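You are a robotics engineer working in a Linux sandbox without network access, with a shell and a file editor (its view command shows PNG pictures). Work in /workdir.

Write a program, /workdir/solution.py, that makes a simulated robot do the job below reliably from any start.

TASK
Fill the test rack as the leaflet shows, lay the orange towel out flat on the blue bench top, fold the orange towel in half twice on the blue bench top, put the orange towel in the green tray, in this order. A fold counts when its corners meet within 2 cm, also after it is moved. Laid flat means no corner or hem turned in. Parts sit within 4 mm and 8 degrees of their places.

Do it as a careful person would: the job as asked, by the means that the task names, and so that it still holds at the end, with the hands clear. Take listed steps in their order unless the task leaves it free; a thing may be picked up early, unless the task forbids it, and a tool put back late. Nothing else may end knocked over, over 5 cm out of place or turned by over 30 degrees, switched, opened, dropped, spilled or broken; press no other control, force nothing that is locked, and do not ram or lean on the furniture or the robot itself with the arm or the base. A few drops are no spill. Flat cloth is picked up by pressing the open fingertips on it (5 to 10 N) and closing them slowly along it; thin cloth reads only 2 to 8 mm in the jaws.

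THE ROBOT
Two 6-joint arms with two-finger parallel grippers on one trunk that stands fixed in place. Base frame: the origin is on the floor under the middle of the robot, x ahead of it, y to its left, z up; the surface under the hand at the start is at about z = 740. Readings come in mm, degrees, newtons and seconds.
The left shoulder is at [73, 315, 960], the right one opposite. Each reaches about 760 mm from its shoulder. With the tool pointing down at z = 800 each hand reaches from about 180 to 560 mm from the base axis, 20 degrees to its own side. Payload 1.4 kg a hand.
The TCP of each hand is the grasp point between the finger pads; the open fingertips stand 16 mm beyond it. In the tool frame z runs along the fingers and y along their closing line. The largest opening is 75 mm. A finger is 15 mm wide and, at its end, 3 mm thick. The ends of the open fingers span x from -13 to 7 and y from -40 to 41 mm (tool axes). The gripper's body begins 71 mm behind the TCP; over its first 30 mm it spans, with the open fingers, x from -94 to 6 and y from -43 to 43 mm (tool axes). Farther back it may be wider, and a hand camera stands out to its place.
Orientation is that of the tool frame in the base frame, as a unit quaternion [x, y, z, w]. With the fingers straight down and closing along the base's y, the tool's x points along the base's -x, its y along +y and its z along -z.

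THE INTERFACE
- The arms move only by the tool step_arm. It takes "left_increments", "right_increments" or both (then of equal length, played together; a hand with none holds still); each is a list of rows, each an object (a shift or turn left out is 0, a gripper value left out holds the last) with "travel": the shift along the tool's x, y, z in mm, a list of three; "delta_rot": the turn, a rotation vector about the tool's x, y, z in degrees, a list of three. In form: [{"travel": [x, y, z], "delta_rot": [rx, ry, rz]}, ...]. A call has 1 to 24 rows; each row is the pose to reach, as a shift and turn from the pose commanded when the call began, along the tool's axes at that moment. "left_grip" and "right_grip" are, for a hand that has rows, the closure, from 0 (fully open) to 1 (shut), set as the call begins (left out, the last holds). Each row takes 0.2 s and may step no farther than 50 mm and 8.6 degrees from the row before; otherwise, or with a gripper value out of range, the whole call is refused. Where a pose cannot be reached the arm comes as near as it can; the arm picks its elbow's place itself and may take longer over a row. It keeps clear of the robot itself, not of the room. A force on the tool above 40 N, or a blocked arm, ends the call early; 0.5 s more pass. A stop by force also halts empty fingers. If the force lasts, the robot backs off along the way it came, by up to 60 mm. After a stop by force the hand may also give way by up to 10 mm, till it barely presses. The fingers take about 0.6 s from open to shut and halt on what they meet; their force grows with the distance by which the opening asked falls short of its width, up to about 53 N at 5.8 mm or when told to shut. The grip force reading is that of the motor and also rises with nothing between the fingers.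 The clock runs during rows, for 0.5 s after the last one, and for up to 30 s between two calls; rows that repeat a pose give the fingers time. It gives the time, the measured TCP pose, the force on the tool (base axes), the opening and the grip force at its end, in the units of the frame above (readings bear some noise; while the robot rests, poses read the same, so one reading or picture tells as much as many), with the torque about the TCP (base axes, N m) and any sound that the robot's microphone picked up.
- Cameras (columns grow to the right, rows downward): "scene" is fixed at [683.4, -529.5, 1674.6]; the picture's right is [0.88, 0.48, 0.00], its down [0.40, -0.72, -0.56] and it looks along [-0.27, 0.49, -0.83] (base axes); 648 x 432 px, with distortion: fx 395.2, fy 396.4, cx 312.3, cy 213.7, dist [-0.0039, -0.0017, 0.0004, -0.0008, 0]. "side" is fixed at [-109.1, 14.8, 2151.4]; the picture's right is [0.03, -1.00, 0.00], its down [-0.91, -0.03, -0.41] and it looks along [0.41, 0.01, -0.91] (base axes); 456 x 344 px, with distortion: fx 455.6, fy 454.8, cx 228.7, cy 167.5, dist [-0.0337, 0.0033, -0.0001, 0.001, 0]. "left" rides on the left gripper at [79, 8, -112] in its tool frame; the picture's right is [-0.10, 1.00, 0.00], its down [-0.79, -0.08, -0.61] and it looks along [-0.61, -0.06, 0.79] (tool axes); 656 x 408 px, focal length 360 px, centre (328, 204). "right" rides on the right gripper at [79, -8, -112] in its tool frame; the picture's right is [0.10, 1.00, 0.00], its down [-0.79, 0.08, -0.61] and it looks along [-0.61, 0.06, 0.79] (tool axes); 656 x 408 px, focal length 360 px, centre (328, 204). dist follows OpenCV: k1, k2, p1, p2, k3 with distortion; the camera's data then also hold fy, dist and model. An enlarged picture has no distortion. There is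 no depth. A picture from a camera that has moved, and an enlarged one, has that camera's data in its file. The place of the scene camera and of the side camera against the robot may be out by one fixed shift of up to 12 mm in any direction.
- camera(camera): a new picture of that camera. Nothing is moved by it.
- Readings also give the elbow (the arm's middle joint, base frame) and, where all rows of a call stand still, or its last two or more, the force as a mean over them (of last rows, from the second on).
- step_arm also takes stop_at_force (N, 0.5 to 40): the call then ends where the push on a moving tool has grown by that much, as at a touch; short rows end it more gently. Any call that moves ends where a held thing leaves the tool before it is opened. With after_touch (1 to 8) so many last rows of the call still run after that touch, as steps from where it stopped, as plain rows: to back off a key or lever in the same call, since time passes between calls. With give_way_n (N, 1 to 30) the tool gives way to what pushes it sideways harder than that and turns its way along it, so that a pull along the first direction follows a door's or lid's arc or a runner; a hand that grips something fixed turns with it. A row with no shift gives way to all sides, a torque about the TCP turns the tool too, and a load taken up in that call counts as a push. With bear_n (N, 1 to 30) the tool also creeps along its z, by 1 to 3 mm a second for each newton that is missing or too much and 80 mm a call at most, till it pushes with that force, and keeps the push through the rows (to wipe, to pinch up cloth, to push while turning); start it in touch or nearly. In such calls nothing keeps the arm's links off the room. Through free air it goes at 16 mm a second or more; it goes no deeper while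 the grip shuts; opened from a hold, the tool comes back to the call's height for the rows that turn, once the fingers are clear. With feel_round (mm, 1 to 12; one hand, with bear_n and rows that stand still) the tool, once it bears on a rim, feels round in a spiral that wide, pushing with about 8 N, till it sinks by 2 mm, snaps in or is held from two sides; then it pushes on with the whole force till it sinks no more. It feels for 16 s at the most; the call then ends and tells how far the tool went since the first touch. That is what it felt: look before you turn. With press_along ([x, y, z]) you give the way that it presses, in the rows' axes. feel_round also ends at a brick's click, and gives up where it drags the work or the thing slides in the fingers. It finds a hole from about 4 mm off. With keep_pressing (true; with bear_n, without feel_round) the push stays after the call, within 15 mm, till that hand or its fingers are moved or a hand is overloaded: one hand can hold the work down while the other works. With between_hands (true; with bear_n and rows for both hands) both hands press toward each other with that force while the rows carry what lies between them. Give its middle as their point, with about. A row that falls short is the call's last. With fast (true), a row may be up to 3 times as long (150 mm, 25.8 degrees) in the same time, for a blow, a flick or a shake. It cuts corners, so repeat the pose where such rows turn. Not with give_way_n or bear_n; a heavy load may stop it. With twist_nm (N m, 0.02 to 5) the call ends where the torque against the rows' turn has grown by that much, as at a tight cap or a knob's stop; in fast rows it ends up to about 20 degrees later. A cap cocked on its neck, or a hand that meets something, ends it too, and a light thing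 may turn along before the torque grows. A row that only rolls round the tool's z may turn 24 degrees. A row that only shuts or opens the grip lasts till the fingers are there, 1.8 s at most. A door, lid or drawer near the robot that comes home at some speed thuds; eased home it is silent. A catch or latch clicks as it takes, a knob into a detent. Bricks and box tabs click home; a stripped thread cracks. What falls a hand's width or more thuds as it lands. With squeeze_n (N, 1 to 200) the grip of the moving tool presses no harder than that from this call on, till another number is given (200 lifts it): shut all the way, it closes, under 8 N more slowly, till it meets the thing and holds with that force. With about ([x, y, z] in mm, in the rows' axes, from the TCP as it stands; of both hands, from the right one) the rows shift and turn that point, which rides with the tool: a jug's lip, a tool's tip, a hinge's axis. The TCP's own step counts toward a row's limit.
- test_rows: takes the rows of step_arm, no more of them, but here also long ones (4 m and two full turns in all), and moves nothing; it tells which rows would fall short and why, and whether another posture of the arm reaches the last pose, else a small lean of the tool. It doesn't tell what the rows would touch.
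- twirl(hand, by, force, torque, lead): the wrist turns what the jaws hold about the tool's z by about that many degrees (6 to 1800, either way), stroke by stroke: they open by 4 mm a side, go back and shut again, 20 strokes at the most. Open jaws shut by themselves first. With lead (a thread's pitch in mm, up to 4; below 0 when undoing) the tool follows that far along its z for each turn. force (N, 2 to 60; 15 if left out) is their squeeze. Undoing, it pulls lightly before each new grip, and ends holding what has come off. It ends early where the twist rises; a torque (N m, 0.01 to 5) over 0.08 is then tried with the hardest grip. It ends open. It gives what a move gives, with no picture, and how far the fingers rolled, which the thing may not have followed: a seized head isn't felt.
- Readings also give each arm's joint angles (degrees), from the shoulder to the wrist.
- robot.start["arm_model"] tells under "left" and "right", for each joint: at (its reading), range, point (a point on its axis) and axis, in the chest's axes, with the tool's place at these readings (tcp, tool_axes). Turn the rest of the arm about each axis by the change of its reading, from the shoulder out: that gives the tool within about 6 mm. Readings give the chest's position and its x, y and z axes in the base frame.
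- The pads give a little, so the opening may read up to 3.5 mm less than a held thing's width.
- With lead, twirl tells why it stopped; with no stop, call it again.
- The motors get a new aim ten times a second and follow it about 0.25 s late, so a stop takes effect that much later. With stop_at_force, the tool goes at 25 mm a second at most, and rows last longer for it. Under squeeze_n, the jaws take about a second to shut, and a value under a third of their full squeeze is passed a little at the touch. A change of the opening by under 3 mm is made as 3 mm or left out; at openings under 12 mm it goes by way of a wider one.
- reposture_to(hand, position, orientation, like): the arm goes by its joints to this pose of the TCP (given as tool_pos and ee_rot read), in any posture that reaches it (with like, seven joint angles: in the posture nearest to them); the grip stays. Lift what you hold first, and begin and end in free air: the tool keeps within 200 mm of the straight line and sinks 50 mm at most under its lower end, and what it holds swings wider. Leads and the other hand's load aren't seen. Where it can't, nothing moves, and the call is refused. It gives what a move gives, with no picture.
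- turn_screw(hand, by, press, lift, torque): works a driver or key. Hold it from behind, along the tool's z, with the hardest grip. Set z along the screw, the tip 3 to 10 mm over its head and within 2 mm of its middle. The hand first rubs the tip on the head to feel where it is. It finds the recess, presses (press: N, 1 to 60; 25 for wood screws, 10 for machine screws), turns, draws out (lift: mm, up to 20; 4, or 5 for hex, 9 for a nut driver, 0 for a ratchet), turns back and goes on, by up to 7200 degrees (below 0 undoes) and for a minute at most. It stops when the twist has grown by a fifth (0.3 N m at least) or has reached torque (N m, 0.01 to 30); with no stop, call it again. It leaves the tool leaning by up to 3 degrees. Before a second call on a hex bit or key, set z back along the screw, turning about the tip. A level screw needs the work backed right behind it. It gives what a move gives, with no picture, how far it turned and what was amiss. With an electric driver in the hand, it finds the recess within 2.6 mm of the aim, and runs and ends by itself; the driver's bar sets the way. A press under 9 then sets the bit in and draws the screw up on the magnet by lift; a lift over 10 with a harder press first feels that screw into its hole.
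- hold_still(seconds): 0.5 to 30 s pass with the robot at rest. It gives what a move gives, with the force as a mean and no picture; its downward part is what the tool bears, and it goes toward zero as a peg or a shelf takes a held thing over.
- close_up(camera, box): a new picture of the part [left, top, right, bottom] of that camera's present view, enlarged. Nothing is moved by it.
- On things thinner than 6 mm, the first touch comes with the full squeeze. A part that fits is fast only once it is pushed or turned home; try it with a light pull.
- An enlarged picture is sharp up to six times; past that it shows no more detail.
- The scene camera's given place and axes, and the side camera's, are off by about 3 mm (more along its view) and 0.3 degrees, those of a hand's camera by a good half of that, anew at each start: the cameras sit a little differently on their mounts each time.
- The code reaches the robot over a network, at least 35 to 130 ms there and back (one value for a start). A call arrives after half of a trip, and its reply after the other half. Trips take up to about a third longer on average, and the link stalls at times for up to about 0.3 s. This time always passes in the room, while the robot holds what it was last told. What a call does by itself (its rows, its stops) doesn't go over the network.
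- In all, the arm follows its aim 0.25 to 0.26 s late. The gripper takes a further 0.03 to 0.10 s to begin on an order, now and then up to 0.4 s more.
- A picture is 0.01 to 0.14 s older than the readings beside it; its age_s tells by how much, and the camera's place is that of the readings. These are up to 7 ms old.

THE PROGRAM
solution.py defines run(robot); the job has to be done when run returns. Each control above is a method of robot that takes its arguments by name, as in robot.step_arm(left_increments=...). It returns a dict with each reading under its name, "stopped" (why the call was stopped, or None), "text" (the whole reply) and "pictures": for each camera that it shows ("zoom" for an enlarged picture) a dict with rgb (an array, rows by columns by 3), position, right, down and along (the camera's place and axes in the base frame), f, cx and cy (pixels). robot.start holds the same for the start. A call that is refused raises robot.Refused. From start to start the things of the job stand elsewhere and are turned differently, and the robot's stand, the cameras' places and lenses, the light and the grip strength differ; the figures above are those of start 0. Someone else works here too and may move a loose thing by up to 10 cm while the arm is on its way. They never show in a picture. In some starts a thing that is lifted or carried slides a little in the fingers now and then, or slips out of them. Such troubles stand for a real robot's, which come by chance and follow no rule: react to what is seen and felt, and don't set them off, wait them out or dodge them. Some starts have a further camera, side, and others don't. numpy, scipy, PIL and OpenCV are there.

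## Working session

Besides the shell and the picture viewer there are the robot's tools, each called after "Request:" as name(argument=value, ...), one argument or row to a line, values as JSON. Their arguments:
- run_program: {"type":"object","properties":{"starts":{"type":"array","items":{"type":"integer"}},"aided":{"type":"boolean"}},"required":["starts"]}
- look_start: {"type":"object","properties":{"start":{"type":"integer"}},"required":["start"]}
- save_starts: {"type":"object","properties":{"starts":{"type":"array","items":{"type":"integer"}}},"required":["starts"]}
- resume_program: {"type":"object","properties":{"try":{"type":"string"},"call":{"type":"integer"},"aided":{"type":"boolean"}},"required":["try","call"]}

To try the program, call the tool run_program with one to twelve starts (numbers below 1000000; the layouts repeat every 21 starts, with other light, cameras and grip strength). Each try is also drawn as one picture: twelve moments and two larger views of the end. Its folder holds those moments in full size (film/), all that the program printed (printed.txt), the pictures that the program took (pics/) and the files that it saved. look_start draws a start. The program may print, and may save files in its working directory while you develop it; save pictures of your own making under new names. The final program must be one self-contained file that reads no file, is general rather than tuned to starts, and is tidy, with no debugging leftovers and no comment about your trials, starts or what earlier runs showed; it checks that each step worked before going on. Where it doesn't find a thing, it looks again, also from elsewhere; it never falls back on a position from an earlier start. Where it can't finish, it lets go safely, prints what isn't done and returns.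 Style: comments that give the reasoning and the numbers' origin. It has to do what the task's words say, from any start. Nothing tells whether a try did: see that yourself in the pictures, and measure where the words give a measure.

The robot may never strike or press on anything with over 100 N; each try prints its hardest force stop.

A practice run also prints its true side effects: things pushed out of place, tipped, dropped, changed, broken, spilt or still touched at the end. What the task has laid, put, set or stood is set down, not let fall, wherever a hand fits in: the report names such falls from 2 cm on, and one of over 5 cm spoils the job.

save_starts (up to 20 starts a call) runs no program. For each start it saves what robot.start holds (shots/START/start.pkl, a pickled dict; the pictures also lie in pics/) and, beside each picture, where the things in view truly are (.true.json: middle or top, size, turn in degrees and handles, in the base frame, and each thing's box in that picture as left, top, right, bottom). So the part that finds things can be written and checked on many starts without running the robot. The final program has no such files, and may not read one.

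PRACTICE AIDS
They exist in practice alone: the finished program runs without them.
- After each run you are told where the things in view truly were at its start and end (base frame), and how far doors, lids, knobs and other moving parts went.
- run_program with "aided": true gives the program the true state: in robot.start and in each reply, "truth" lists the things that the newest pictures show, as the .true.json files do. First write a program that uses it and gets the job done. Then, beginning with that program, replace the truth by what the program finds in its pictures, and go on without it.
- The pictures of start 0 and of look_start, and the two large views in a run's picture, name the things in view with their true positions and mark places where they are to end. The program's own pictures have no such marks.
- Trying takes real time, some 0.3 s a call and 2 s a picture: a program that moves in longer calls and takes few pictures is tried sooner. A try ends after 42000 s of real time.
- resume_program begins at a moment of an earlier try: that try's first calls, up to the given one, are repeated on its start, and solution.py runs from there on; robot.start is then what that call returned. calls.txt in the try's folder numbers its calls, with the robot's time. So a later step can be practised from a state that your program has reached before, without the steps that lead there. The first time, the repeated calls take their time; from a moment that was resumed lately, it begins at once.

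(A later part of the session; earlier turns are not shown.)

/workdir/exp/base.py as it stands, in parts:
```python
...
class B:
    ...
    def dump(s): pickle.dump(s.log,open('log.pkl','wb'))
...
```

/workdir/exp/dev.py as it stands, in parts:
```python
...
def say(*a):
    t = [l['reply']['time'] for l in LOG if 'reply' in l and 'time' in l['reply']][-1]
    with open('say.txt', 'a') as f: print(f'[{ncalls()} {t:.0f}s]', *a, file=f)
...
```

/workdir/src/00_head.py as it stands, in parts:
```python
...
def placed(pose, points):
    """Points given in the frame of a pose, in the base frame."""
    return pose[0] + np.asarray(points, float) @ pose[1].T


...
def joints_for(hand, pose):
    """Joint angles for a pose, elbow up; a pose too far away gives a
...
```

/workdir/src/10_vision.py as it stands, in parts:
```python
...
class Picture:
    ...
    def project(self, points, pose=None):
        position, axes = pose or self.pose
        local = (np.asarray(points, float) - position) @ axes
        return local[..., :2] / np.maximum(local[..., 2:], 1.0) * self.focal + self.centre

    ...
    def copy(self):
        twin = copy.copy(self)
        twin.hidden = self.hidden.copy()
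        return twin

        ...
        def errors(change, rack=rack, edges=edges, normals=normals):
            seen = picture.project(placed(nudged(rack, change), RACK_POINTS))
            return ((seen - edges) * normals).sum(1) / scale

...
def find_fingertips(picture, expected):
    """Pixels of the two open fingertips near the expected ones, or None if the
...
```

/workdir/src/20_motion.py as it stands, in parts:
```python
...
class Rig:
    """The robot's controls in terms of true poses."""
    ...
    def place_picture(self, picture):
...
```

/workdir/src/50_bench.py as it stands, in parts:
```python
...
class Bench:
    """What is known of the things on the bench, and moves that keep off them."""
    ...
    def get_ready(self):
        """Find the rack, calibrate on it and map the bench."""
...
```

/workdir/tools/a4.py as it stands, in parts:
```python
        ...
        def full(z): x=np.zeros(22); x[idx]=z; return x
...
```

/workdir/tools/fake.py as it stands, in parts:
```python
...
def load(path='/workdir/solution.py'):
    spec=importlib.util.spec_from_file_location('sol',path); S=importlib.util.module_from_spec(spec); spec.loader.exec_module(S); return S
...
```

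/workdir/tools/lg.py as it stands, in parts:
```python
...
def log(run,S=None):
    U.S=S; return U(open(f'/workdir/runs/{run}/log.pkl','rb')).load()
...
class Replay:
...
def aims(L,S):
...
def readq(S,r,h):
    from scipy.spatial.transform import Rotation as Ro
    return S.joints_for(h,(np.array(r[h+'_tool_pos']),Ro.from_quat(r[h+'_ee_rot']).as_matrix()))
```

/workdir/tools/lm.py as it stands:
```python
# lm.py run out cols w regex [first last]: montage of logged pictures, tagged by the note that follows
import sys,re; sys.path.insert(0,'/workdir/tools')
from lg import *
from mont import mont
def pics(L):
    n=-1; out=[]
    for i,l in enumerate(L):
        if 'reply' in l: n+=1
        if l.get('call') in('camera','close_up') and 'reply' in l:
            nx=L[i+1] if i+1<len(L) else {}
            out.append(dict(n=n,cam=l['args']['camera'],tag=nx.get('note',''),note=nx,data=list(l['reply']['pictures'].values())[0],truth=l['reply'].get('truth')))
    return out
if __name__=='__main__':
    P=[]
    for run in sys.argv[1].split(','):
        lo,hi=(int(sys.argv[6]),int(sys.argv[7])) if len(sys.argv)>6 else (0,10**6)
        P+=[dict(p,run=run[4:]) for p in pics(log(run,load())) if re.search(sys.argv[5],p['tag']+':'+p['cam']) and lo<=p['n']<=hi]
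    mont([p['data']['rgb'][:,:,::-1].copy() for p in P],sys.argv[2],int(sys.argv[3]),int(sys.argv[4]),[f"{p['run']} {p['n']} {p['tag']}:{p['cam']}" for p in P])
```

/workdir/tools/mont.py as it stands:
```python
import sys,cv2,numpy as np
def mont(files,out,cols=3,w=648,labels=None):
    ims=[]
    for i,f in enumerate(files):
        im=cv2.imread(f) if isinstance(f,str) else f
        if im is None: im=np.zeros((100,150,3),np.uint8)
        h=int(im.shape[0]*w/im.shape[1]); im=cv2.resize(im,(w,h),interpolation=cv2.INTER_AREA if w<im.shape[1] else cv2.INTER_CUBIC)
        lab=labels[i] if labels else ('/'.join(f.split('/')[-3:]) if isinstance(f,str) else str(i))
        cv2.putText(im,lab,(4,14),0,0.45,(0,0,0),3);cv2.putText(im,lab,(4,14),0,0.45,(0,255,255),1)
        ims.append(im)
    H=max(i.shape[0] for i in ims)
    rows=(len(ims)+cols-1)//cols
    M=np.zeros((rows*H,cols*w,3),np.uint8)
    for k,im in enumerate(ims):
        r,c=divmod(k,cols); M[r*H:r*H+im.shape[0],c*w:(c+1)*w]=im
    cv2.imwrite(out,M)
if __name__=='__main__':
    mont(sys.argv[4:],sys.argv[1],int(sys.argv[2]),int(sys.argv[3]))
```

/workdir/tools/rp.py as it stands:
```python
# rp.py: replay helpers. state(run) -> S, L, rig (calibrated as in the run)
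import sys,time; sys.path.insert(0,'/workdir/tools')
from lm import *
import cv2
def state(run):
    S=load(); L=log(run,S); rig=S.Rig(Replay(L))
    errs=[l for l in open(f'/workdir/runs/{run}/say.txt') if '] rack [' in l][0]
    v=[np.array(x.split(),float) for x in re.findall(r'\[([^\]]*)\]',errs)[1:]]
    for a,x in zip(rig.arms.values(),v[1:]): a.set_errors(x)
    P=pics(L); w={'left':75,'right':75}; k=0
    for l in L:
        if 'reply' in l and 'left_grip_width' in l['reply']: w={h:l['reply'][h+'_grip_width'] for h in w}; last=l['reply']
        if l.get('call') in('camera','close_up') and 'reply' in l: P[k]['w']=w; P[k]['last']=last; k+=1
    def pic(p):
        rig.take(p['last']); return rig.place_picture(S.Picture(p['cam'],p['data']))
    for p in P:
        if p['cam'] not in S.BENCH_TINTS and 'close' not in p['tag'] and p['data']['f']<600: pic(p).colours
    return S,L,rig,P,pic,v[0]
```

```bash
cd /workdir && cat > tools/b6.py <<'E'
from rp import *
np.set_printoptions(precision=2)
S=load()
for run,lo,hi in (('009_start12',205,250),('009_start8',60,110)):
    L=log(run,S); n=-1
    for l,aim,rows in aims(L,S):
        if 'reply' in l: n+=1
        if 'right' in rows and lo<=n<=hi and len(rows['right'])>=6:
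            Q=np.array([S.joints_for('right',a) for a in rows['right']]); r=readq(S,l['reply'],'right')
            print(n,len(Q),'lag',Q[-1]-r,'back',Q[-7]-Q[-1],'start',Q[0]-Q[-1], 'q',r.round())
E
python3 tools/b6.py; python3 tools/lm.py 009_start8 v/a.png 3 640 'over:right' 62 76
```

```text
205 10 lag [ 0.2  1.2  0.7 -0.6 -0.4  0.4] back [ 0.  -3.6 -2.6  6.2 -0.  -0. ] start [-0.2 -6.7 -7.3 12.6 -0.  -1.4] q [ 40.  42.  92.  43.   1. -84.]Traceback (most recent call last):
  File "/workdir/tools/b6.py", line 10, in <module>
    print(n,len(Q),'lag',Q[-1]-r,'back',Q[-7]-Q[-1],'start',Q[0]-Q[-1], 'q',r.round())
                                        ~^^^^
IndexError: index -7 is out of bounds for axis 0 with size 6
```

View /workdir/v/a.png

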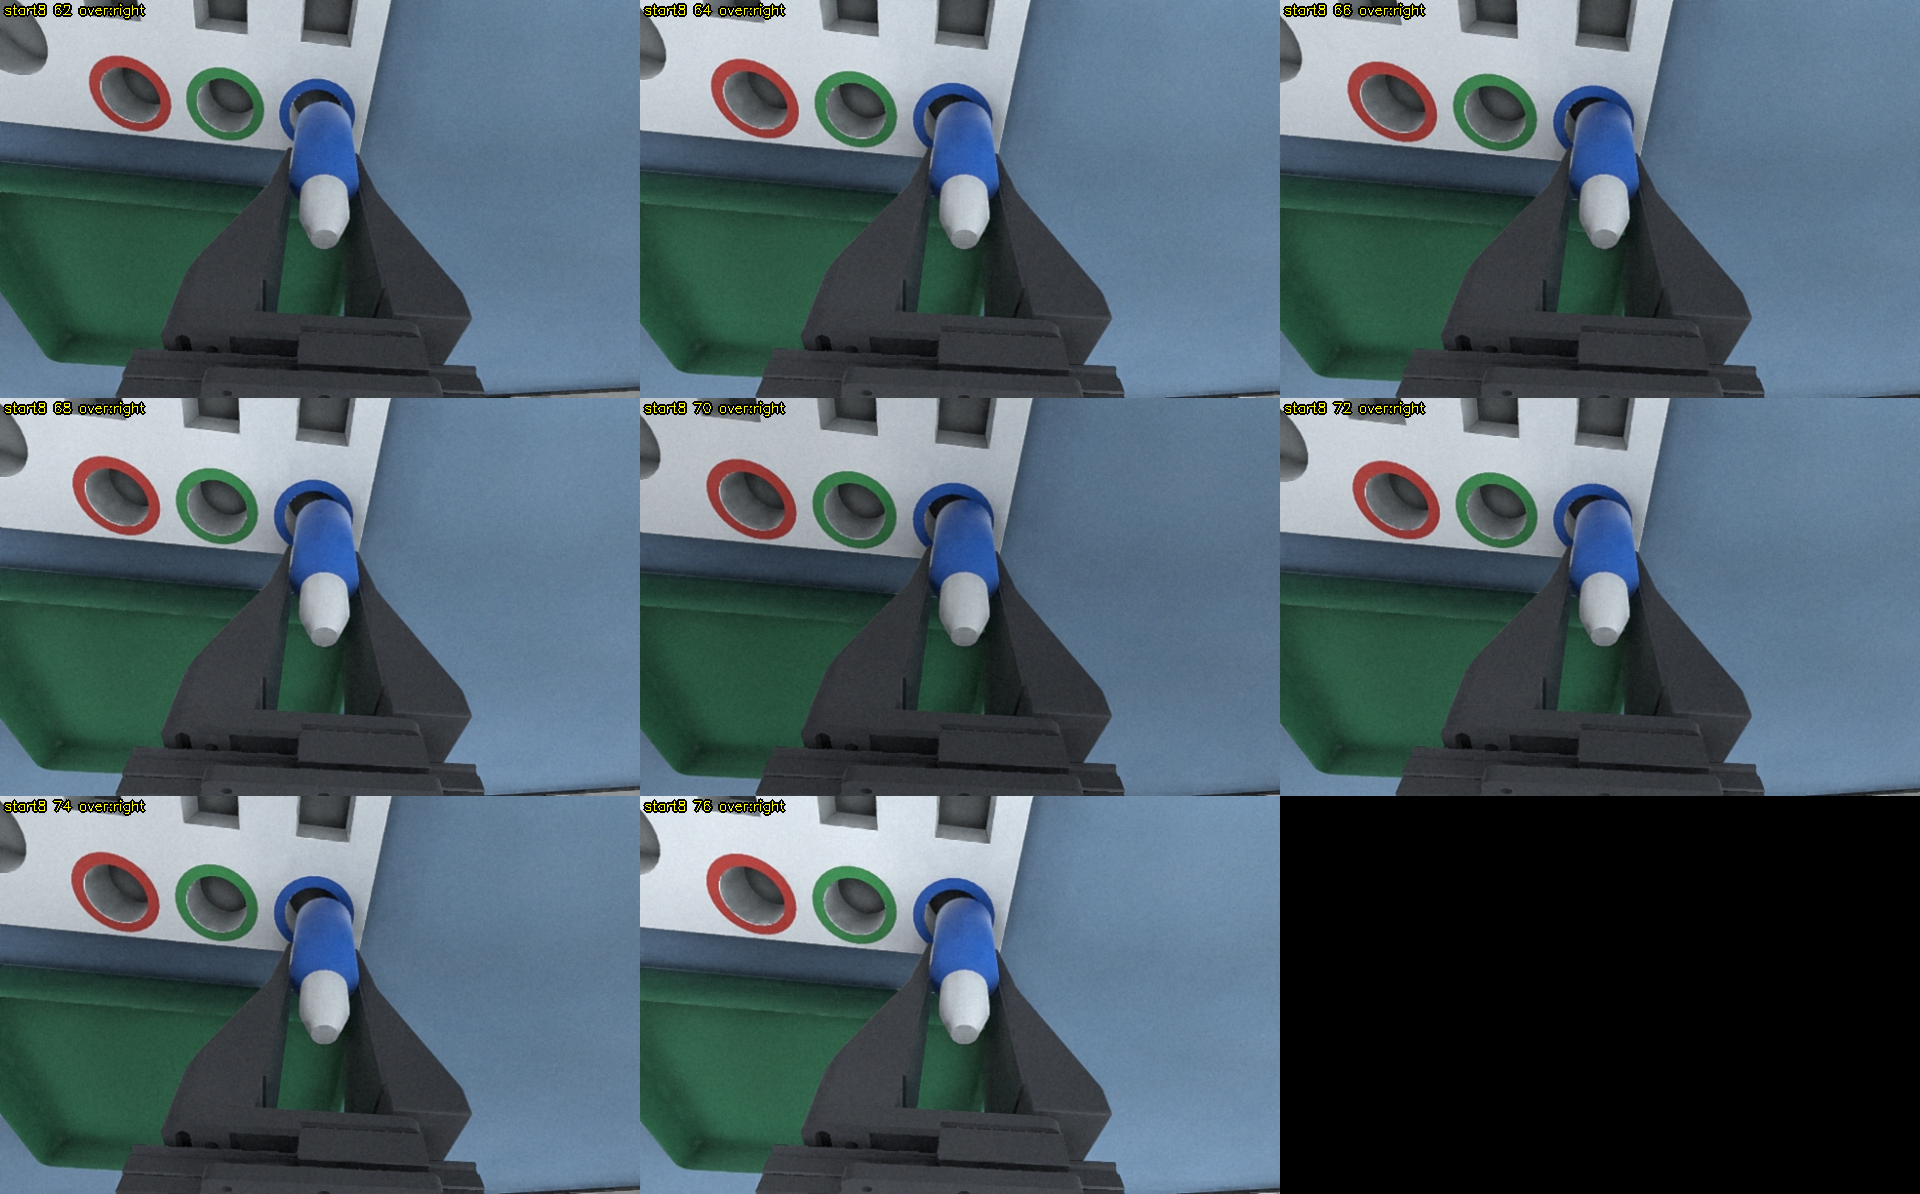

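```bash
cd /workdir && grep -h "\] rack \[" runs/009_start*/say.txt | cut -c1-230; grep -h "held right\|pick right" runs/009_start8/say.txt | head -4; echo; grep -h " held " runs/009_start*/say.txt | awk '{print $4,$5,$6,$7,$8,$9,$10,$11,$12,$13,$14,$15,$16,$17}' | sort | cut -c1-90 | column -c 200; sed -i 's/len(rows\[.right.\])>=6/len(rows["right"])>=9/' tools/b6.py; python3 tools/b6.py | grep -v "^$" | head -30
```

```text
[33 52s] rack [ 444.3 -330.1  768. ] [ 1.   0.7  0.3  4.2 -2.   1.4 -0.2  1.   1.7 -0.2  0.  -0.1 -2.7 -1.6 -3. ] [-0.5  0.1  0.4  3.9  1.2  0.8 -1.3  0.2 -1.3 -0.1 -0.  -0.  -0.4  0.9  0.5]
[37 62s] rack [ 295.1 -280.4  768. ] [ 0.4  0.3 -0.   2.7 -1.6  2.  -0.8  1.4  2.4 -0.  -0.  -0.2 -0.8 -0.3 -1.2] [-0.2  0.3 -0.   3.2  1.1  6.5  2.3  1.6 -0.7 -0.  -0.3 -0.1  1.9  0.5 -1.1]
[32 51s] rack [ 345.  -330.6  768. ] [-0.2  0.3 -0.1  0.7  2.  -1.4  0.8 -0.2 -0.6 -0.1 -0.   0.1 -2.7  1.6 -1.6] [ 0.2 -0.3 -0.   2.1 -0.8 -1.2 -1.  -0.2  0.1 -0.1 -0.1  0.   0.6 -1.7 -0.8]
[34 53s] rack [ 393.2 -280.5  768. ] [ 0.1  0.4 -0.1 -1.9  0.8 -2.3 -0.3 -0.4 -1.2  0.1 -0.   0.1 -1.3  0.6 -0.8] [-0.1  0.3 -0.2  2.3 -0.5 -0.1  0.6  0.2 -1.2  0.1 -0.2 -0.  -0.3 -1.1 -0.4]
[30 59s] rack [ 243.5 -129.7  768. ] [-0.6  0.   0.1  2.4  2.4 -1.1 -0.   0.3  0.6 -0.  -0.1 -0.  -1.6  2.6 -0.3] [-0.2 -0.2  0.2  5.4 -0.7  0.5  0.   0.4  0.6 -0.  -0.3 -0.  -1.1 -1.4 -0.2]
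[33 55s] rack [ 294.  -281.3  768. ] [ 0.   0.2  0.2  0.3  0.2  1.  -1.2 -0.4 -0.2 -0.  -0.1 -0.1 -1.8 -0.7 -2. ] [ 0.1 -0.   0.3  2.2 -0.8 -1.1 -1.1 -0.4 -0.2  0.1 -0.1  0.  -0.3 -1.5 -0.1]
[34 53s] rack [ 396.4 -282.   768. ] [-0.1  0.3  0.3  1.7  0.9  0.4 -0.2 -0.   0.1 -0.2 -0.   0.1 -1.1 -0.7  0.2] [-0.2  0.2 -0.1  0.1  0.4 -2.1  0.5  0.6 -2.  -0.1 -0.2 -0.   0.8 -1.3  0.2]
[32 53s] rack [ 342.8 -329.7  768. ] [ 0.3  0.3 -0.1  2.4 -0.7 -0.6  1.4  0.2  1.  -0.1  0.1 -0.1 -3.2  0.9 -1.9] [ -0.3  -0.9  -0.4  -0.3   1.   -6.    3.6  -4.9 -10.5   0.4  -0.2  -1.8   3.6   2.3  -7. ]
[32 49s] rack [ 394.7 -330.8  768. ] [ 0.1  0.4 -0.1  2.8  0.4 -1.1 -1.6  0.   6.1 -0.   0.1 -0.  -2.2  0.9 -2.4] [-0.6 -0.   0.1 -0.6  1.6 -4.4 -0.2 -0.   0.7  0.1 -0.2 -0.1  0.1 -0.4  0.8]
[34 55s] rack [ 396.5 -281.9  768. ] [-0.3  0.1  0.   2.6  1.8 -3.   1.8  0.4 -0.2  0.   0.2  0.1 -1.  -0.8  0.7] [ 0.1  0.  -0.2 -0.6  0.1  4.1 -0.  -0.1 -0.3 -0.1 -0.3 -0.   1.3 -1.4  0.5]
[34 53s] rack [ 397.  -279.4  768. ] [ 0.2  0.2  0.  -0.3  0.2 -1.1  1.1 -1.1 -3.5  0.   0.  -0.   0.7  1.8 -0.4] [ 0.   0.4 -1.6  3.1 -0.1 -1.5 -6.5  4.1  9.4  0.2 -0.2 -0.6 -2.7 -3.9  7. ]
[33 50s] rack [ 397.1 -281.2  768. ] [ 0.2  0.4 -0.1 -2.1  0.3 -0.8 -0.6  0.7 -0.6 -0.1 -0.  -0.   0.2 -0.4  0.2] [-0.1 -0.1 -0.1 -0.6  0.2  2.7 -1.  -0.2  0.9  0.1 -0.2  0.   2.2  0.4 -1.8]
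[57 106s] pick right blue bottle miss [ 1.8 -0.8  0.7] w 23.5 open 46 yaw -60
[59 108s] held right blue bottle q 0.47 d [-0.4  4.3 -0.1] [-2.9  1.3 -0. ]
[80 139s] held right blue bottle q 0.23 d [-5.1  0.6  1.9] [ 0.2 -6.7 -0. ]
[89 157s] pick right blue bottle miss [-1.2  0.3  0.3] w 23.5 open 46 yaw 0

205 10 lag [ 0.2  1.2  0.7 -0.6 -0.4  0.4] back [ 0.  -3.6 -2.6  6.2 -0.  -0. ] start [-0.2 -6.7 -7.3 12.6 -0.  -1.4] q [ 40.  42.  92.  43.   1. -84.]
209 21 lag [-0.   0.8  1.  -0.8  0.   0.2] back [-0.  -7.7 -7.5 12.7 -0.   0. ] start [ 40.3  14.6 -21.7   3.9   0.3 -84.5] q [ -0.  24. 110.  44.   0.   0.]
210 9 lag [-0.3  1.2  0.5 -0.5 -0.2 -0.6] back [ 1.1 -1.4 -1.1  2.5  0.8  1.6] start [-0.1 -1.4 -1.2  2.5  0.1  1. ] q [  0.  25. 112.  41.   0.   0.]
212 9 lag [-0.2  0.7  0.7 -0.8 -0.4 -0.9] back [ 1.1 -3.9 -2.9  3.7  0.8  1.6] start [ 0.4 -1.  -0.2  0.8  0.2 -0.6] q [ -0.  26. 112.  41.   0.   1.]
214 9 lag [-0.3  1.1  0.7 -0.4 -0.5 -0.5] back [ 1.1 -3.9 -2.9  3.8  0.8  1.6] start [-0.2  0.6 -0.3  0.3  0.3  0.3] q [  0.  25. 112.  40.   0.   0.]
216 9 lag [-0.4  1.1  0.4 -0.4 -0.3 -0.4] back [ 1.1 -3.9 -2.9  3.7  0.8  1.6] start [ 0.2 -0.4  0.  -0.2  0.1 -0.4] q [  0.  26. 112.  40.   0.   0.]
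218 9 lag [-0.3  0.7  1.  -0.5 -0.2 -0.5] back [ 1.1 -3.9 -2.9  3.7  0.8  1.6] start [ 0.3 -0.   0.3 -0.1 -0.3 -0.3] q [ -0.  26. 111.  41.   0.   1.]
220 9 lag [-0.3  1.   0.6 -0.5 -0.2 -0.6] back [ 1.1 -3.9 -2.9  3.8  0.8  1.6] start [-0.3  0.4 -0.5  0.   0.   0.4] q [ -0.  25. 112.  41.   0.   1.]
222 9 lag [-0.2  2.3  1.4 -2.8 -0.3 -0.7] back [-0.  -1.  -0.6  1.6 -0.   0. ] start [ 0.  -2.  -1.3  3.2 -0.  -0. ] q [ -0.  26. 113.  40.   0.   1.]
224 10 lag [-0.3  1.2  0.7 -0.6 -0.3 -0.7] back [ 1.1 -3.9 -2.9  3.7  0.8  1.6] start [-0.   1.6  2.  -3.6 -0.   0. ] q [ -0.  26. 111.  41.   0.   1.]
226 9 lag [-0.4  0.9  0.8 -0.8 -0.5 -0.6] back [ 1.1 -3.9 -2.9  3.7  0.8  1.6] start [-0.1 -0.1 -0.3  0.1  0.3  0.3] q [  0.  26. 112.  41.   0.   0.]
230 17 lag [-0.2  1.5  0.3 -0.1 -0.1 -0.6] back [ 0.  -4.2 -9.2 13.1  0.  -0. ] start [-46.8 -30.8  32.7  -5.3  -0.5   2.3] q [46. 49. 74. 54.  1. -1.]
234 9 lag [-0.1 -1.6 -1.   0.3 -0.2 -0.6] back [-0.   3.2  5.2 -8.4  0.   0. ] start [ -0.1   8.    8.6 -13.4   0.    0.1] q [46. 46. 69. 63.  0. -1.]
235 14 lag [-0.4 -1.   0.5  0.4  0.6  0.4] back [10.7  7.2 -4.  -3.3 -0.1 -0.3] start [ 48.3  32.5 -26.   -8.1  -0.4  -2. ] q [-2. 13. 94. 71.  0.  0.]
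237 18 lag [ 0.3  1.  -0.5 -0.9  0.2 -0.7] back [-6.5 -3.4  1.7  1.7  0.  13.1] start [-42.8 -25.3  10.   15.4   0.   86.2] q [ 40.  37.  84.  57.   0. -85.]
239 10 lag [ 0.1  1.4  0.4 -0.3  0.1  0.4] back [ 0.  -3.6 -2.6  6.2  0.   0. ] start [-0.5 -6.6 -7.4 12.6 -0.  -1.3] q [ 41.  43.  91.  43.   1. -85.]
243 21 lag [-0.1  0.9  0.8 -0.6  0.4  0.5] back [ 3.2 -5.8 -7.4 10.5  0.  -6.5] start [ 41.4  15.3 -23.1   5.4   0.1 -84.8] q [ -0.  23. 111.  43.   0.   0.]
244 9 lag [-0.3  1.   0.8 -0.7  0.1 -0.8] back [ 1.  -1.4 -1.1  2.5  0.7  1.8] start [-0.1 -1.4 -1.2  2.5  0.   1. ] q [  0.  25. 112.  41.   0.   0.]
246 9 lag [-0.2  0.9  0.9 -0.7 -0.3 -0.9] back [ 1.  -4.2 -2.5  3.4  0.7  1.8] start [ 0.1 -1.2  0.1  0.6  0.2 -0.1] q [ -0.  26. 112.  40.   1.   1.]
248 9 lag [-0.3  1.2  0.5 -0.4 -0.2 -0.6] back [ 1.  -4.2 -2.5  3.5  0.7  1.8] start [ 0.2  0.3 -0.4  0.5 -0.  -0.3] q [ -0.  25. 113.  39.   0.   1.]
250 9 lag [-0.3  1.2  0.6 -0.4 -0.2 -0.7] back [-0.  -1.  -0.5  1.5  0.   0. ] start [-0.  -1.9 -1.1  3.   0.   0. ] q [ -0.  27. 114.  36.   0.   1.]
60 18 lag [-0.2 -1.6 -0.5  0.5  0.1  0.5] back [  4.1   0.4   0.4  -0.8   0.  -13.3] start [ 26.3   2.9   2.7  -5.2  -0.  -86.3] q [ 13.  38.  90.  50.  -1. -11.]
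61 9 lag [-0.3  0.9  0.9 -0.8 -0.4 -0.6] back [ 1.4 -3.4 -2.6  3.3  1.9  1.9] start [-0.1 -3.3 -2.7  3.3 -0.3  1.3] q [ 13.  39.  91.  48.   0. -12.]
63 9 lag [-0.3  1.1  0.6 -0.5 -0.5 -0.6] back [ 1.4 -1.1 -2.5  3.3  1.9  1.9] start [ 0.1 -1.2 -0.3  1.6 -0.5 -0. ] q [ 13.  40.  92.  47.   1. -12.]
65 9 lag [-0.3  2.2  1.6 -2.6 -0.5 -0.6] back [ 0.  -0.8 -0.5  1.3  0.  -0. ] start [ 0.  -1.6 -1.1  2.7  0.  -0. ] q [ 13.  40.  92.  46.   1. -12.]
67 10 lag [-0.2  1.3  0.5 -0.5 -0.5 -0.7] back [ 1.4 -3.5 -2.5  3.3  1.9  1.9] start [ 0.   1.6  1.2 -2.8 -0.  -0. ] q [ 13.  39.  92.  47.   1. -12.]
69 9 lag [-0.2  2.3  1.3 -2.2 -0.7 -0.7] back [ 0.  -0.8 -0.5  1.4  0.   0. ] start [-0.  -1.6 -1.1  2.7  0.   0. ] q [ 13.  40.  92.  46.   1. -12.]
71 10 lag [-0.2  1.3  0.4 -0.7 -0.7 -0.7] back [ 1.4 -3.5 -2.5  3.3  1.9  1.9] start [-0.   1.6  1.1 -2.7  0.   0. ] q [ 13.  39.  92.  47.   1. -12.]
73 9 lag [-0.3  1.2  0.4 -0.4 -0.4 -0.7] back [ 1.4 -3.5 -2.5  3.3  1.9  1.9] start [-0.1 -0.1  0.2  0.2  0.3  0.2] q [ 13.  39.  92.  46.   0. -12.]
75 9 lag [-0.3  2.3  1.2 -2.2 -0.4 -0.7] back [ 0.  -0.8 -0.5  1.3  0.   0. ] start [ 0.  -1.5 -1.1  2.6  0.   0. ] q [ 13.  40.  92.  46.   0. -12.]bash: column: command not found
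```

```bash
cd /workdir && python3 - <<'E'
import re
for s in (1,3,7,11,12):
    out=''
    for l in open(f'runs/009_start{s}/say.txt'):
        m=re.search(r'pick right (.*) miss',l)
        if m: out+=f'\n{s} {m[1][:5]:5s}'
        m=re.search(r'held right .* q (\S+) d (\[.*?\])',l)
        if m: out+=f' q{m[1]}'+re.sub(r'\s+',' ',m[2])
        m=re.search(r'over .* foot \[(.*?)\]',l)
        if m: v=m[1].split(); out+=f' ({v[0]},{v[1]})'
        m=re.search(r'down (\S+) \[(.*?)\]',l)
        if m: v=m[2].split(); out+=(' IN' if float(m[1])>5 else ' RIM')+f'<{v[0]},{v[1]}>'
        m=re.search(r'racked \D+ (\S+) (\[.*\])',l)
        if m: out+=f' ok{m[1]}'+re.sub(r'\s+',' ',m[2])
    print(out,end='')
E
cat > tools/b7.py <<'E'
from rp import *
import fake
for run in sys.argv[1:]:
    S=load(); L=log(run,S); rob=Replay(L); rig=S.Rig(rob); b=S.Bench(rig)
    cal=S.calibrate; last={}
    def spy(rig,rack,sightings,tips):
        r=cal(rig,rack,sightings,tips); last.update(r=r,s=sightings,t=tips); return r
    S.calibrate=spy; S.say=lambda *a:None; S.note=lambda *a,**k:None
    try: b.get_ready()
    except Done as e: print(e)
    print(run,[a.errors.round(1).tolist() for a in rig.arms.values()][1])
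    ims=[]
    for s in last['s']:
        p=rig.place_picture(s.picture); e=p.project(S.placed(last['r'],s.points))-s.pixels
        print('  ',p.camera,len(s.points),'rms px %.1f'%np.sqrt((e**2).mean()),'detrended %.2f'%np.sqrt(((e-e.mean(0))**2).mean()),end=';')
        im=p.rgb[:,:,::-1].copy()
        for u in s.pixels: cv2.circle(im,(int(u[0]),int(u[1])),2,(255,0,255),-1)
        if p.camera=='right': ims.append(im)
    print()
    for p,t in last['t']: print('  ',p.camera,(p.project(S.FINGERTIPS,rig.arms[p.camera].true_mount)-t).ravel(),end='')
    print()
    mont(ims,f'v/{run}.png',4,480)
E
echo; python3 tools/b7.py 009_start5 009_start8 009_start6
```

```text
1 blue  q0.95[-0.4 0.3 -0. ] (0.8,3.1) (-0.5,0.2) IN<0.8,-0.4> ok0.77[-1.9 -0.4 6.2]
1 green q0.96[-0. 0.2 -0. ] (0.2,2.6) (-1.2,0.7) (-0.2,0.3) IN<1.8,-0.5> ok0.77[-1.5 1.7 6.6]
1 red b q0.97[-0.3 0.1 -0. ] (0.8,3.2) (-0.6,-0.8) (-1.2,1.4) (1.7,0.4) (0.8,0.2) IN<-0.,-0.3> ok0.78[-1. 1.1 5.9]
3 blue  q0.87[-2.3 0.8 -0. ] (-0.7,2.3) (-1.,-0.4) (0.8,-0.) IN<0.7,0.2> ok0.85[-1.4 -0.8 6. ]
3 green q0.91[-0. 0.6 -0. ] (0.7,0.7) (-1.,1.1) (0.3,0.6) IN<-0.4,-0.8> ok0.72[-1.9 1.1 6.5]
3 red b q0.92[ 0.5 0.6 -0. ] (1.8,1.) (-1.3,1.8) (-2.2,-0.4) (1.8,-3.2) (-2.5,0.6) (1.8,-0.1) (-0.1,-0.7) IN<-0.2,0.2> ok0.73[-1.6 0.3 4.7]
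3 vial  q0.84[ 0.3 0.6 -0. ] (-0.2,-0.1) RIM<-1.2,-0.> (-0.5,0.4) IN<0.5,0.2> ok0.82[ 2.7 0. -0.5]
3 vial  q0.85[ 0.7 0.5 -0. ] (0.9,0.7) (-1.6,-0.2) (-0.1,0.1) IN<0.8,0.2> ok0.74[ 1.7 -0.3 0.5]
3 vial  q0.85[ 0.6 0.6 -0. ] (0.1,-0.5) IN<-0.3,0.4> ok0.86[ 2. -0.4 0.7]
3 cup   q0.97[-0.2 0.6 -0. ] (-0.3,0.8) (0.8,0.3) (-0.9,-1.3) (0.8,2.) (0.8,-0.2) RIM<-1.6,0.5> (1.6,-0.) (-1.1,-0.5) RIM<0.7,-0.2> (0.,-0.3) RIM<-0.9,-0.6> q0.94[0.3 0.1 0. ]
3 cup   q0.92[ 0.2 0.7 -0. ] (0.8,-0.2) (0.6,0.6) (-3.4,0.4) (1.8,2.3) (1.7,-0.4) (-1.7,-1.1) (1.,0.7) RIM<-0.5,-0.7> (-0.2,0.4) IN<1.9,-0.4> ok0.65[ 0.4 -0.8 0.4]
7 blue  q0.93[ 1.2 -0.4 -0. ] (0.9,0.3) (-2.1,0.9) (1.5,-0.1) (0.8,-0.3) IN<-0.6,-0.7> ok0.82[-1.4 -0.4 5.3]
7 green q0.91[ 1.6 -0.1 -0. ] (1.,1.6) (-0.8,-0.4) (0.8,0.3) IN<-0.8,0.> ok0.75[-1.7 1.2 6.1]
7 red b q0.93[ 1.2 0.2 -0. ] (0.7,2.6) (0.3,-0.1) IN<-0.6,-0.1> ok0.72[-1.6 0.6 5.7]
7 vial  q0.83[ 1. -0.1 -0. ] (-1.1,0.1) (2.7,-0.4) (-0.4,-1.6) (-0.9,2.7) (0.7,-0.4) IN<-0.6,0.2> ok0.87[2.5 0.1 0. ]
7 vial  q0.84[ 1. -0.1 -0. ] (1.7,0.5) (-2.6,-0.4) (1.6,0.5) (-1.2,0.9) (1.,-0.5) IN<0.7,-0.2> ok0.83[2.5 0.5 0.2]
11 blue  q0.88[-2.1 0.4 -0. ] (-2.6,2.7) (-0.1,0.) IN<0.5,-0.5> ok0.79[-1.6 -0.1 5.7]
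11 green q0.86[-2.2 0.4 -0. ] (-2.9,3.5) (1.8,0.1) (0.7,0.) IN<-0.5,-0.> ok0.63[-1.6 1.4 6.7]
11 red b q0.94[-2.8 0.2 -0. ] (-0.5,2.9) (-1.2,1.5) (-0.4,0.2) IN<1.5,-0.5> ok0.8[-0.9 1.5 6.3]
11 vial  q0.77[-2.6 0.6 -0. ] (-3.3,1.1) (0.9,-0.3) (0.3,0.2) RIM<-1.6,-0.> (-0.2,0.7) IN<0.9,0.> ok0.82[ 2.5 0.5 -0. ]
11 vial  q0.85[-1. 0.5 -0. ] (-1.9,2.8) (-2.5,0.) (3.,0.) (-0.8,-0.1) IN<0.8,-0.1> ok0.7[-0.9 0.3 0.8]
12 blue  q0.92[ 1. 0.5 -0. ] (0.6,1.7) (-0.2,-0.1) IN<0.7,0.1> ok0.85[-1.6 -0.5 6.5]
12 green q0.88[ 0.3 0. -0. ] (0.8,3.6) (-2.5,0.3) (2.,-0.3) (0.2,0.4) IN<0.2,-0.5> ok0.8[-1.7 1.3 6.5]
12 red b q0.94[ 1. 0.5 -0. ] (1.,4.1) (0.,0.4) IN<-0.4,-0.5> ok0.8[-2.2 0. 5.6]
12 vial  q0.85[ 0.7 0.3 -0. ] (-0.5,3.7) (0.1,-0.5) IN<-0.7,-0.3> ok0.82[ 2.9 -0.4 -1.6]
12 vial  q0.82[0.4 0.3 1. ] (0.5,1.9) (0.2,0.2) IN<0.2,0.4> ok0.65[-0.4 0.3 -0.4]
12 vial  q0.84[ 0.3 0.6 -0. ] (0.5,3.5) (-1.2,-0.1) (2.4,1.5) (-1.5,0.7) (1.9,-1.9) (-1.2,-0.) RIM<-1.,-0.1> (2.2,0.2) (-2.1,2.) q0.85[-0. 0. -0.]
12 vial  q0.85[ 0.1 0.4 -0. ] (-0.,1.7) (-0.2,1.2) (-0.4,0.2) IN<0.4,-0.1> ok0.69[-0.2 0.3 -0.5]
12 cup   q0.93[ 0.2 0.5 -0. ] q0.94[-0.1 0. -0. ]
12 cup   q0.91[ 0.7 0.6 -0. ] q0.94[ 0.1 0.1 -0. ]
12 cup   q0.93[ 0.5 0.8 -0. ] q0.97[ 0. -0.1 -0. ]
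009_start5 [-0.3, -0.9, -0.4, -0.3, 1.0, -6.0, 3.6, -4.9, -10.5, 0.4, -0.2, -1.8, 3.6, 2.3, -7.0]
   scene 13 rms px 0.0 detrended 0.04;   side 13 rms px 0.1 detrended 0.08;   right 12 rms px 1.7 detrended 0.45;   right 13 rms px 6.1 detrended 0.68;   right 13 rms px 2.0 detrended 0.17;   right 13 rms px 3.3 detrended 0.55;   left 13 rms px 2.0 detrended 0.16;   left 12 rms px 2.6 detrended 0.17;   left 13 rms px 2.1 detrended 0.12;   left 12 rms px 3.7 detrended 0.29;
   right [-1.8  4.   1.4 -4.4]   left [-0.1  0.1 -0.  -0.2]
009_start8 [0.0, 0.4, -1.6, 3.1, -0.1, -1.5, -6.5, 4.1, 9.4, 0.2, -0.2, -0.6, -2.7, -3.9, 7.0]
   scene 12 rms px 0.1 detrended 0.14;   right 13 rms px 8.6 detrended 1.26;   right 13 rms px 6.6 detrended 1.01;   right 13 rms px 4.7 detrended 1.07;   right 13 rms px 3.3 detrended 0.62;   left 13 rms px 2.4 detrended 0.08;   left 13 rms px 2.2 detrended 0.23;   left 13 rms px 1.9 detrended 0.24;   left 13 rms px 4.2 detrended 0.31;
   right [ 1.5  1.6 -1.  -0.9]   left [-0.1  0.2 -0.  -0.1]
009_start6 [-0.6, -0.0, 0.1, -0.6, 1.6, -4.4, -0.2, -0.0, 0.7, 0.1, -0.2, -0.1, 0.1, -0.4, 0.8]
   scene 13 rms px 0.1 detrended 0.09;   side 13 rms px 0.1 detrended 0.07;   right 13 rms px 1.2 detrended 0.24;   right 13 rms px 1.7 detrended 0.23;   right 13 rms px 0.5 detrended 0.20;   right 13 rms px 0.3 detrended 0.16;   left 13 rms px 1.4 detrended 0.09;   left 13 rms px 1.4 detrended 0.13;   left 13 rms px 1.5 detrended 0.20;   left 13 rms px 2.0 detrended 0.11;
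   right [ 0.   0.1 -0.  -0.2]   left [ 0.1 -0.  -0.   0. ]   left [ 0.1  0.  -0.3  0. ]
```

```bash
cd /workdir && python3 tools/mont.py v/a.png 1 1920 v/009_start5.png v/009_start8.png
```

```text
(no output)
```

View /workdir/v/a.png

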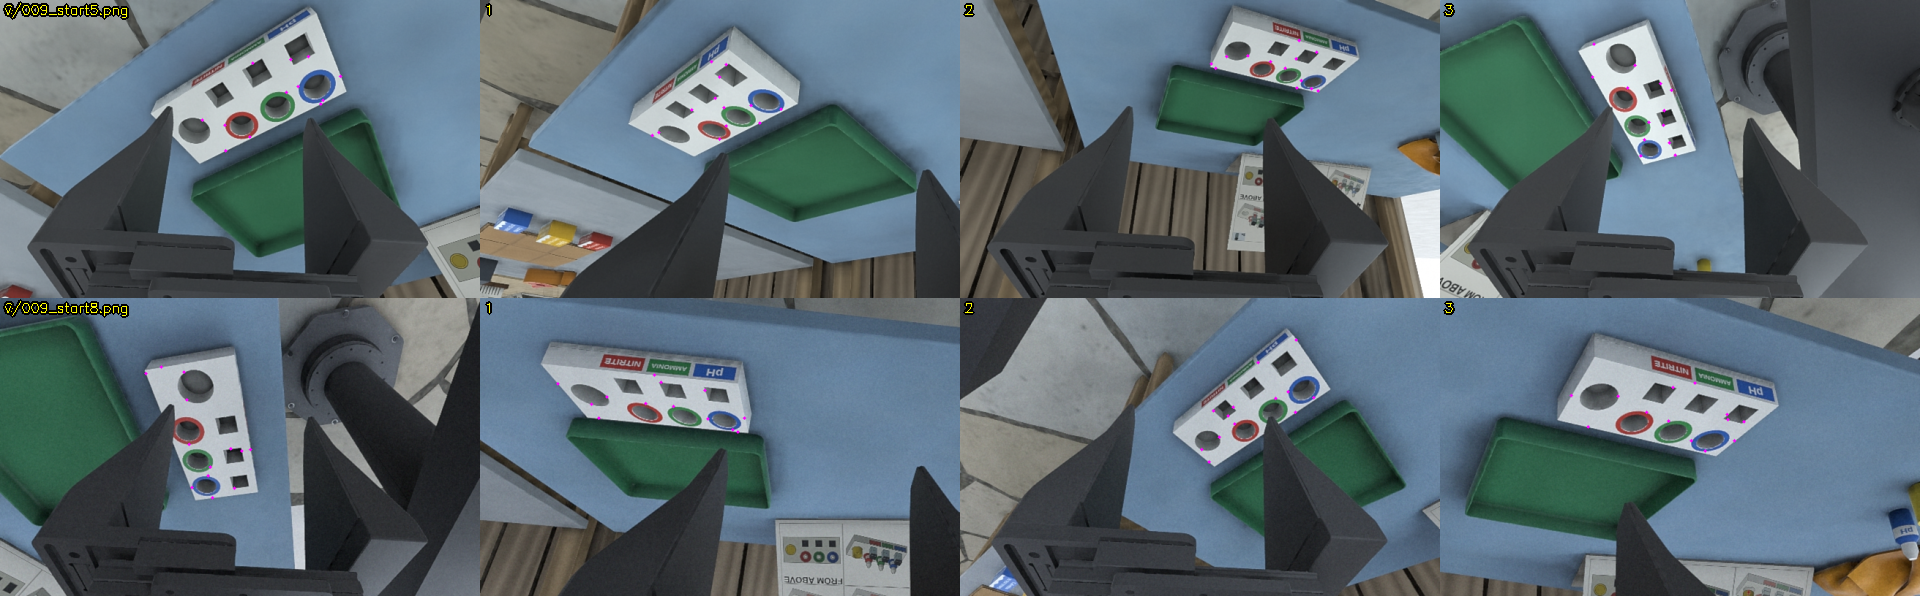

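```bash
cd /workdir && cat > tools/b6.py <<'E'
from rp import *
import cv2
np.set_printoptions(precision=2)
S=load(); D=[]
for s in (1,3,7,8,11,12):
    L=log(f'009_start{s}',S); it=list(aims(L,S))
    for i,(l,aim,rows) in enumerate(it):
        if 'right' in rows and i+2<len(it) and it[i+2][0].get('note')=='over' and it[i+1][0].get('call')=='camera':
            Q=np.array([S.joints_for('right',a) for a in rows['right']]); r=readq(S,l['reply'],'right')
            if abs(Q[-7,0]-Q[-1,0])>0.5: D.append((s,Q[-1],r,Q[-7]-Q[-1]))
import pickle; pickle.dump(D,open('/tmp/D.pkl','wb'))
im=np.full((900,1500,3),255,np.uint8)
for row,s in enumerate((3,8,12)):
    d=[x for x in D if x[0]==s]
    for j in range(5):
        R=np.array([x[2][j] for x in d]); A=np.array([x[1][j] for x in d]); c=np.median(R)
        cv2.rectangle(im,(j*300,row*300),(j*300+299,row*300+299),(0,0,0)); cv2.putText(im,f's{s} j{j}',(j*300+5,row*300+20),0,.6,(0,0,0))
        m=np.median(A-R)
        for a,r in zip(A,R): cv2.circle(im,(int(j*300+150+(a-c-m)*100),int(row*300+150-(r-c)*100)),2,(200,0,0),-1) if abs(r-c)<1.45 and abs(a-c-m)<1.45 else 0
cv2.imwrite('v/a.png',im)
E
python3 tools/b6.py
cat > tools/b8.py <<'E'
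from rp import *
for s in (1,3,4,5,6,7,8,9,10,11,12,13):
    S,L,rig,P,pic,r=state(f'009_start{s}')
    for h in S.SIDE:
        out=[]
        PP=[dict(cam=h,data=L[0]['reply']['pictures'][h],last=L[0]['reply'],n=0)]+[p for p in P if p['cam']==h and p['w'][h]>74 and p['data']['f']<400][:9]
        for p in PP:
            q=pic(p); e=q.project(S.FINGERTIPS,rig.arms[h].mount); t=S.find_fingertips(q,e)
            out.append('-' if t is None else ','.join('%.0f'%v for v in (t-e).ravel()))
        print(s,h[0],' '.join(out))
E
python3 tools/b8.py
```

```text
1 l - - - - -5,2,-3,2 -5,2,-3,2 -5,2,-3,2 -5,2,-3,2 -4,2,-3,2 -5,2,-3,2
1 r -0,-5,-1,-5 - - -0,-5,-1,-5 - 0,-5,-1,-5 0,-5,-1,-5 0,-5,-1,-5 - -
3 l - - - - -0,-3,0,-3 -0,-3,0,-3 -0,-3,1,-3 -0,-3,1,-3 0,-3,0,-4 -0,-3,0,-3
3 r 3,-4,3,-3 - - - - 3,-4,3,-3 - 3,-4,3,-3 - 3,-4,3,-3
4 l - - -1,0,-1,-1 - - -1,0,-1,-1 -1,0,-0,-1 -1,1,-0,-1 -1,0,-1,-1 -1,0,-1,-1
4 r - - - - - -2,-1,-6,-1 - -2,-1,-6,-1 - -2,-1,-6,-1
5 l - - -1,5,-1,5 - - - -1,5,-1,5 - -1,5,-1,5 -1,5,-1,5
5 r -1,2,-1,2 - 16,-11,-1,2 - - -0,2,-2,2 - -0,2,-1,2 - -0,2,-1,2
6 l -4,5,4,5 -5,5,3,5 -5,5,4,5 - - - - - -4,5,4,4 -
6 r -0,-1,0,-1 -0,-1,1,-0 - - - 0,-1,0,-1 - 0,-1,0,-1 - 0,-1,0,-1
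7 l 1,5,-1,5 1,5,-1,5 - - - 1,5,-1,5 0,5,-1,5 - 1,5,-1,5 1,5,-1,5
7 r - - - - - -0,-3,-1,-3 0,-3,-2,-3 -0,-3,-1,-3 0,-3,-2,-3 -0,-3,-1,-3
8 l 5,-2,1,-2 - - - 5,-2,1,-2 - 5,-2,1,-2 - 5,-2,1,-2 5,-2,1,-2
8 r 0,-2,-0,-2 -20,-8,-1,-2 - - - 0,-2,-0,-2 0,-2,-1,-2 0,-2,-0,-2 - 0,-2,-0,-2
9 l -3,-2,-3,-2 - - - - -3,-2,-3,-2 -3,-2,-3,-2 -3,-2,-3,-2 -3,-2,-3,-2 -3,-2,-3,-2
9 r -5,0,-1,1 - - - - - - - - -
10 l -6,1,-3,2 - - -6,1,-3,2 - - -6,1,-3,2 -6,1,-3,2 -6,1,-3,2 -6,2,-3,2
10 r -3,2,-6,1 - - -3,2,-6,2 - -3,1,-6,1 - -3,1,-6,2 - -3,2,-6,2
11 l 1,1,-1,1 - 1,1,-0,1 - - - - 1,1,-1,1 1,1,-1,1 1,1,-0,1
11 r -1,-1,1,-1 - - - - -0,-1,1,-1 0,-1,0,-1 0,-1,0,-1 -1,-1,1,-1 -1,-1,1,-1
12 l 2,-2,1,-2 - 2,-2,1,-2 - 2,-2,1,-2 2,-2,1,-2 2,-2,1,-2 - - 2,-2,1,-2
12 r 2,-3,0,-3 - - - - 2,-3,-0,-3 2,-3,-0,-3 2,-3,-0,-3 2,-3,-0,-3 1,-3,-0,-3
13 l 3,2,3,2 - - - - 3,2,3,2 - 3,2,3,2 3,2,3,2 3,2,4,2
13 r 2,3,2,3 - - - - - 2,3,2,3 - - -
```

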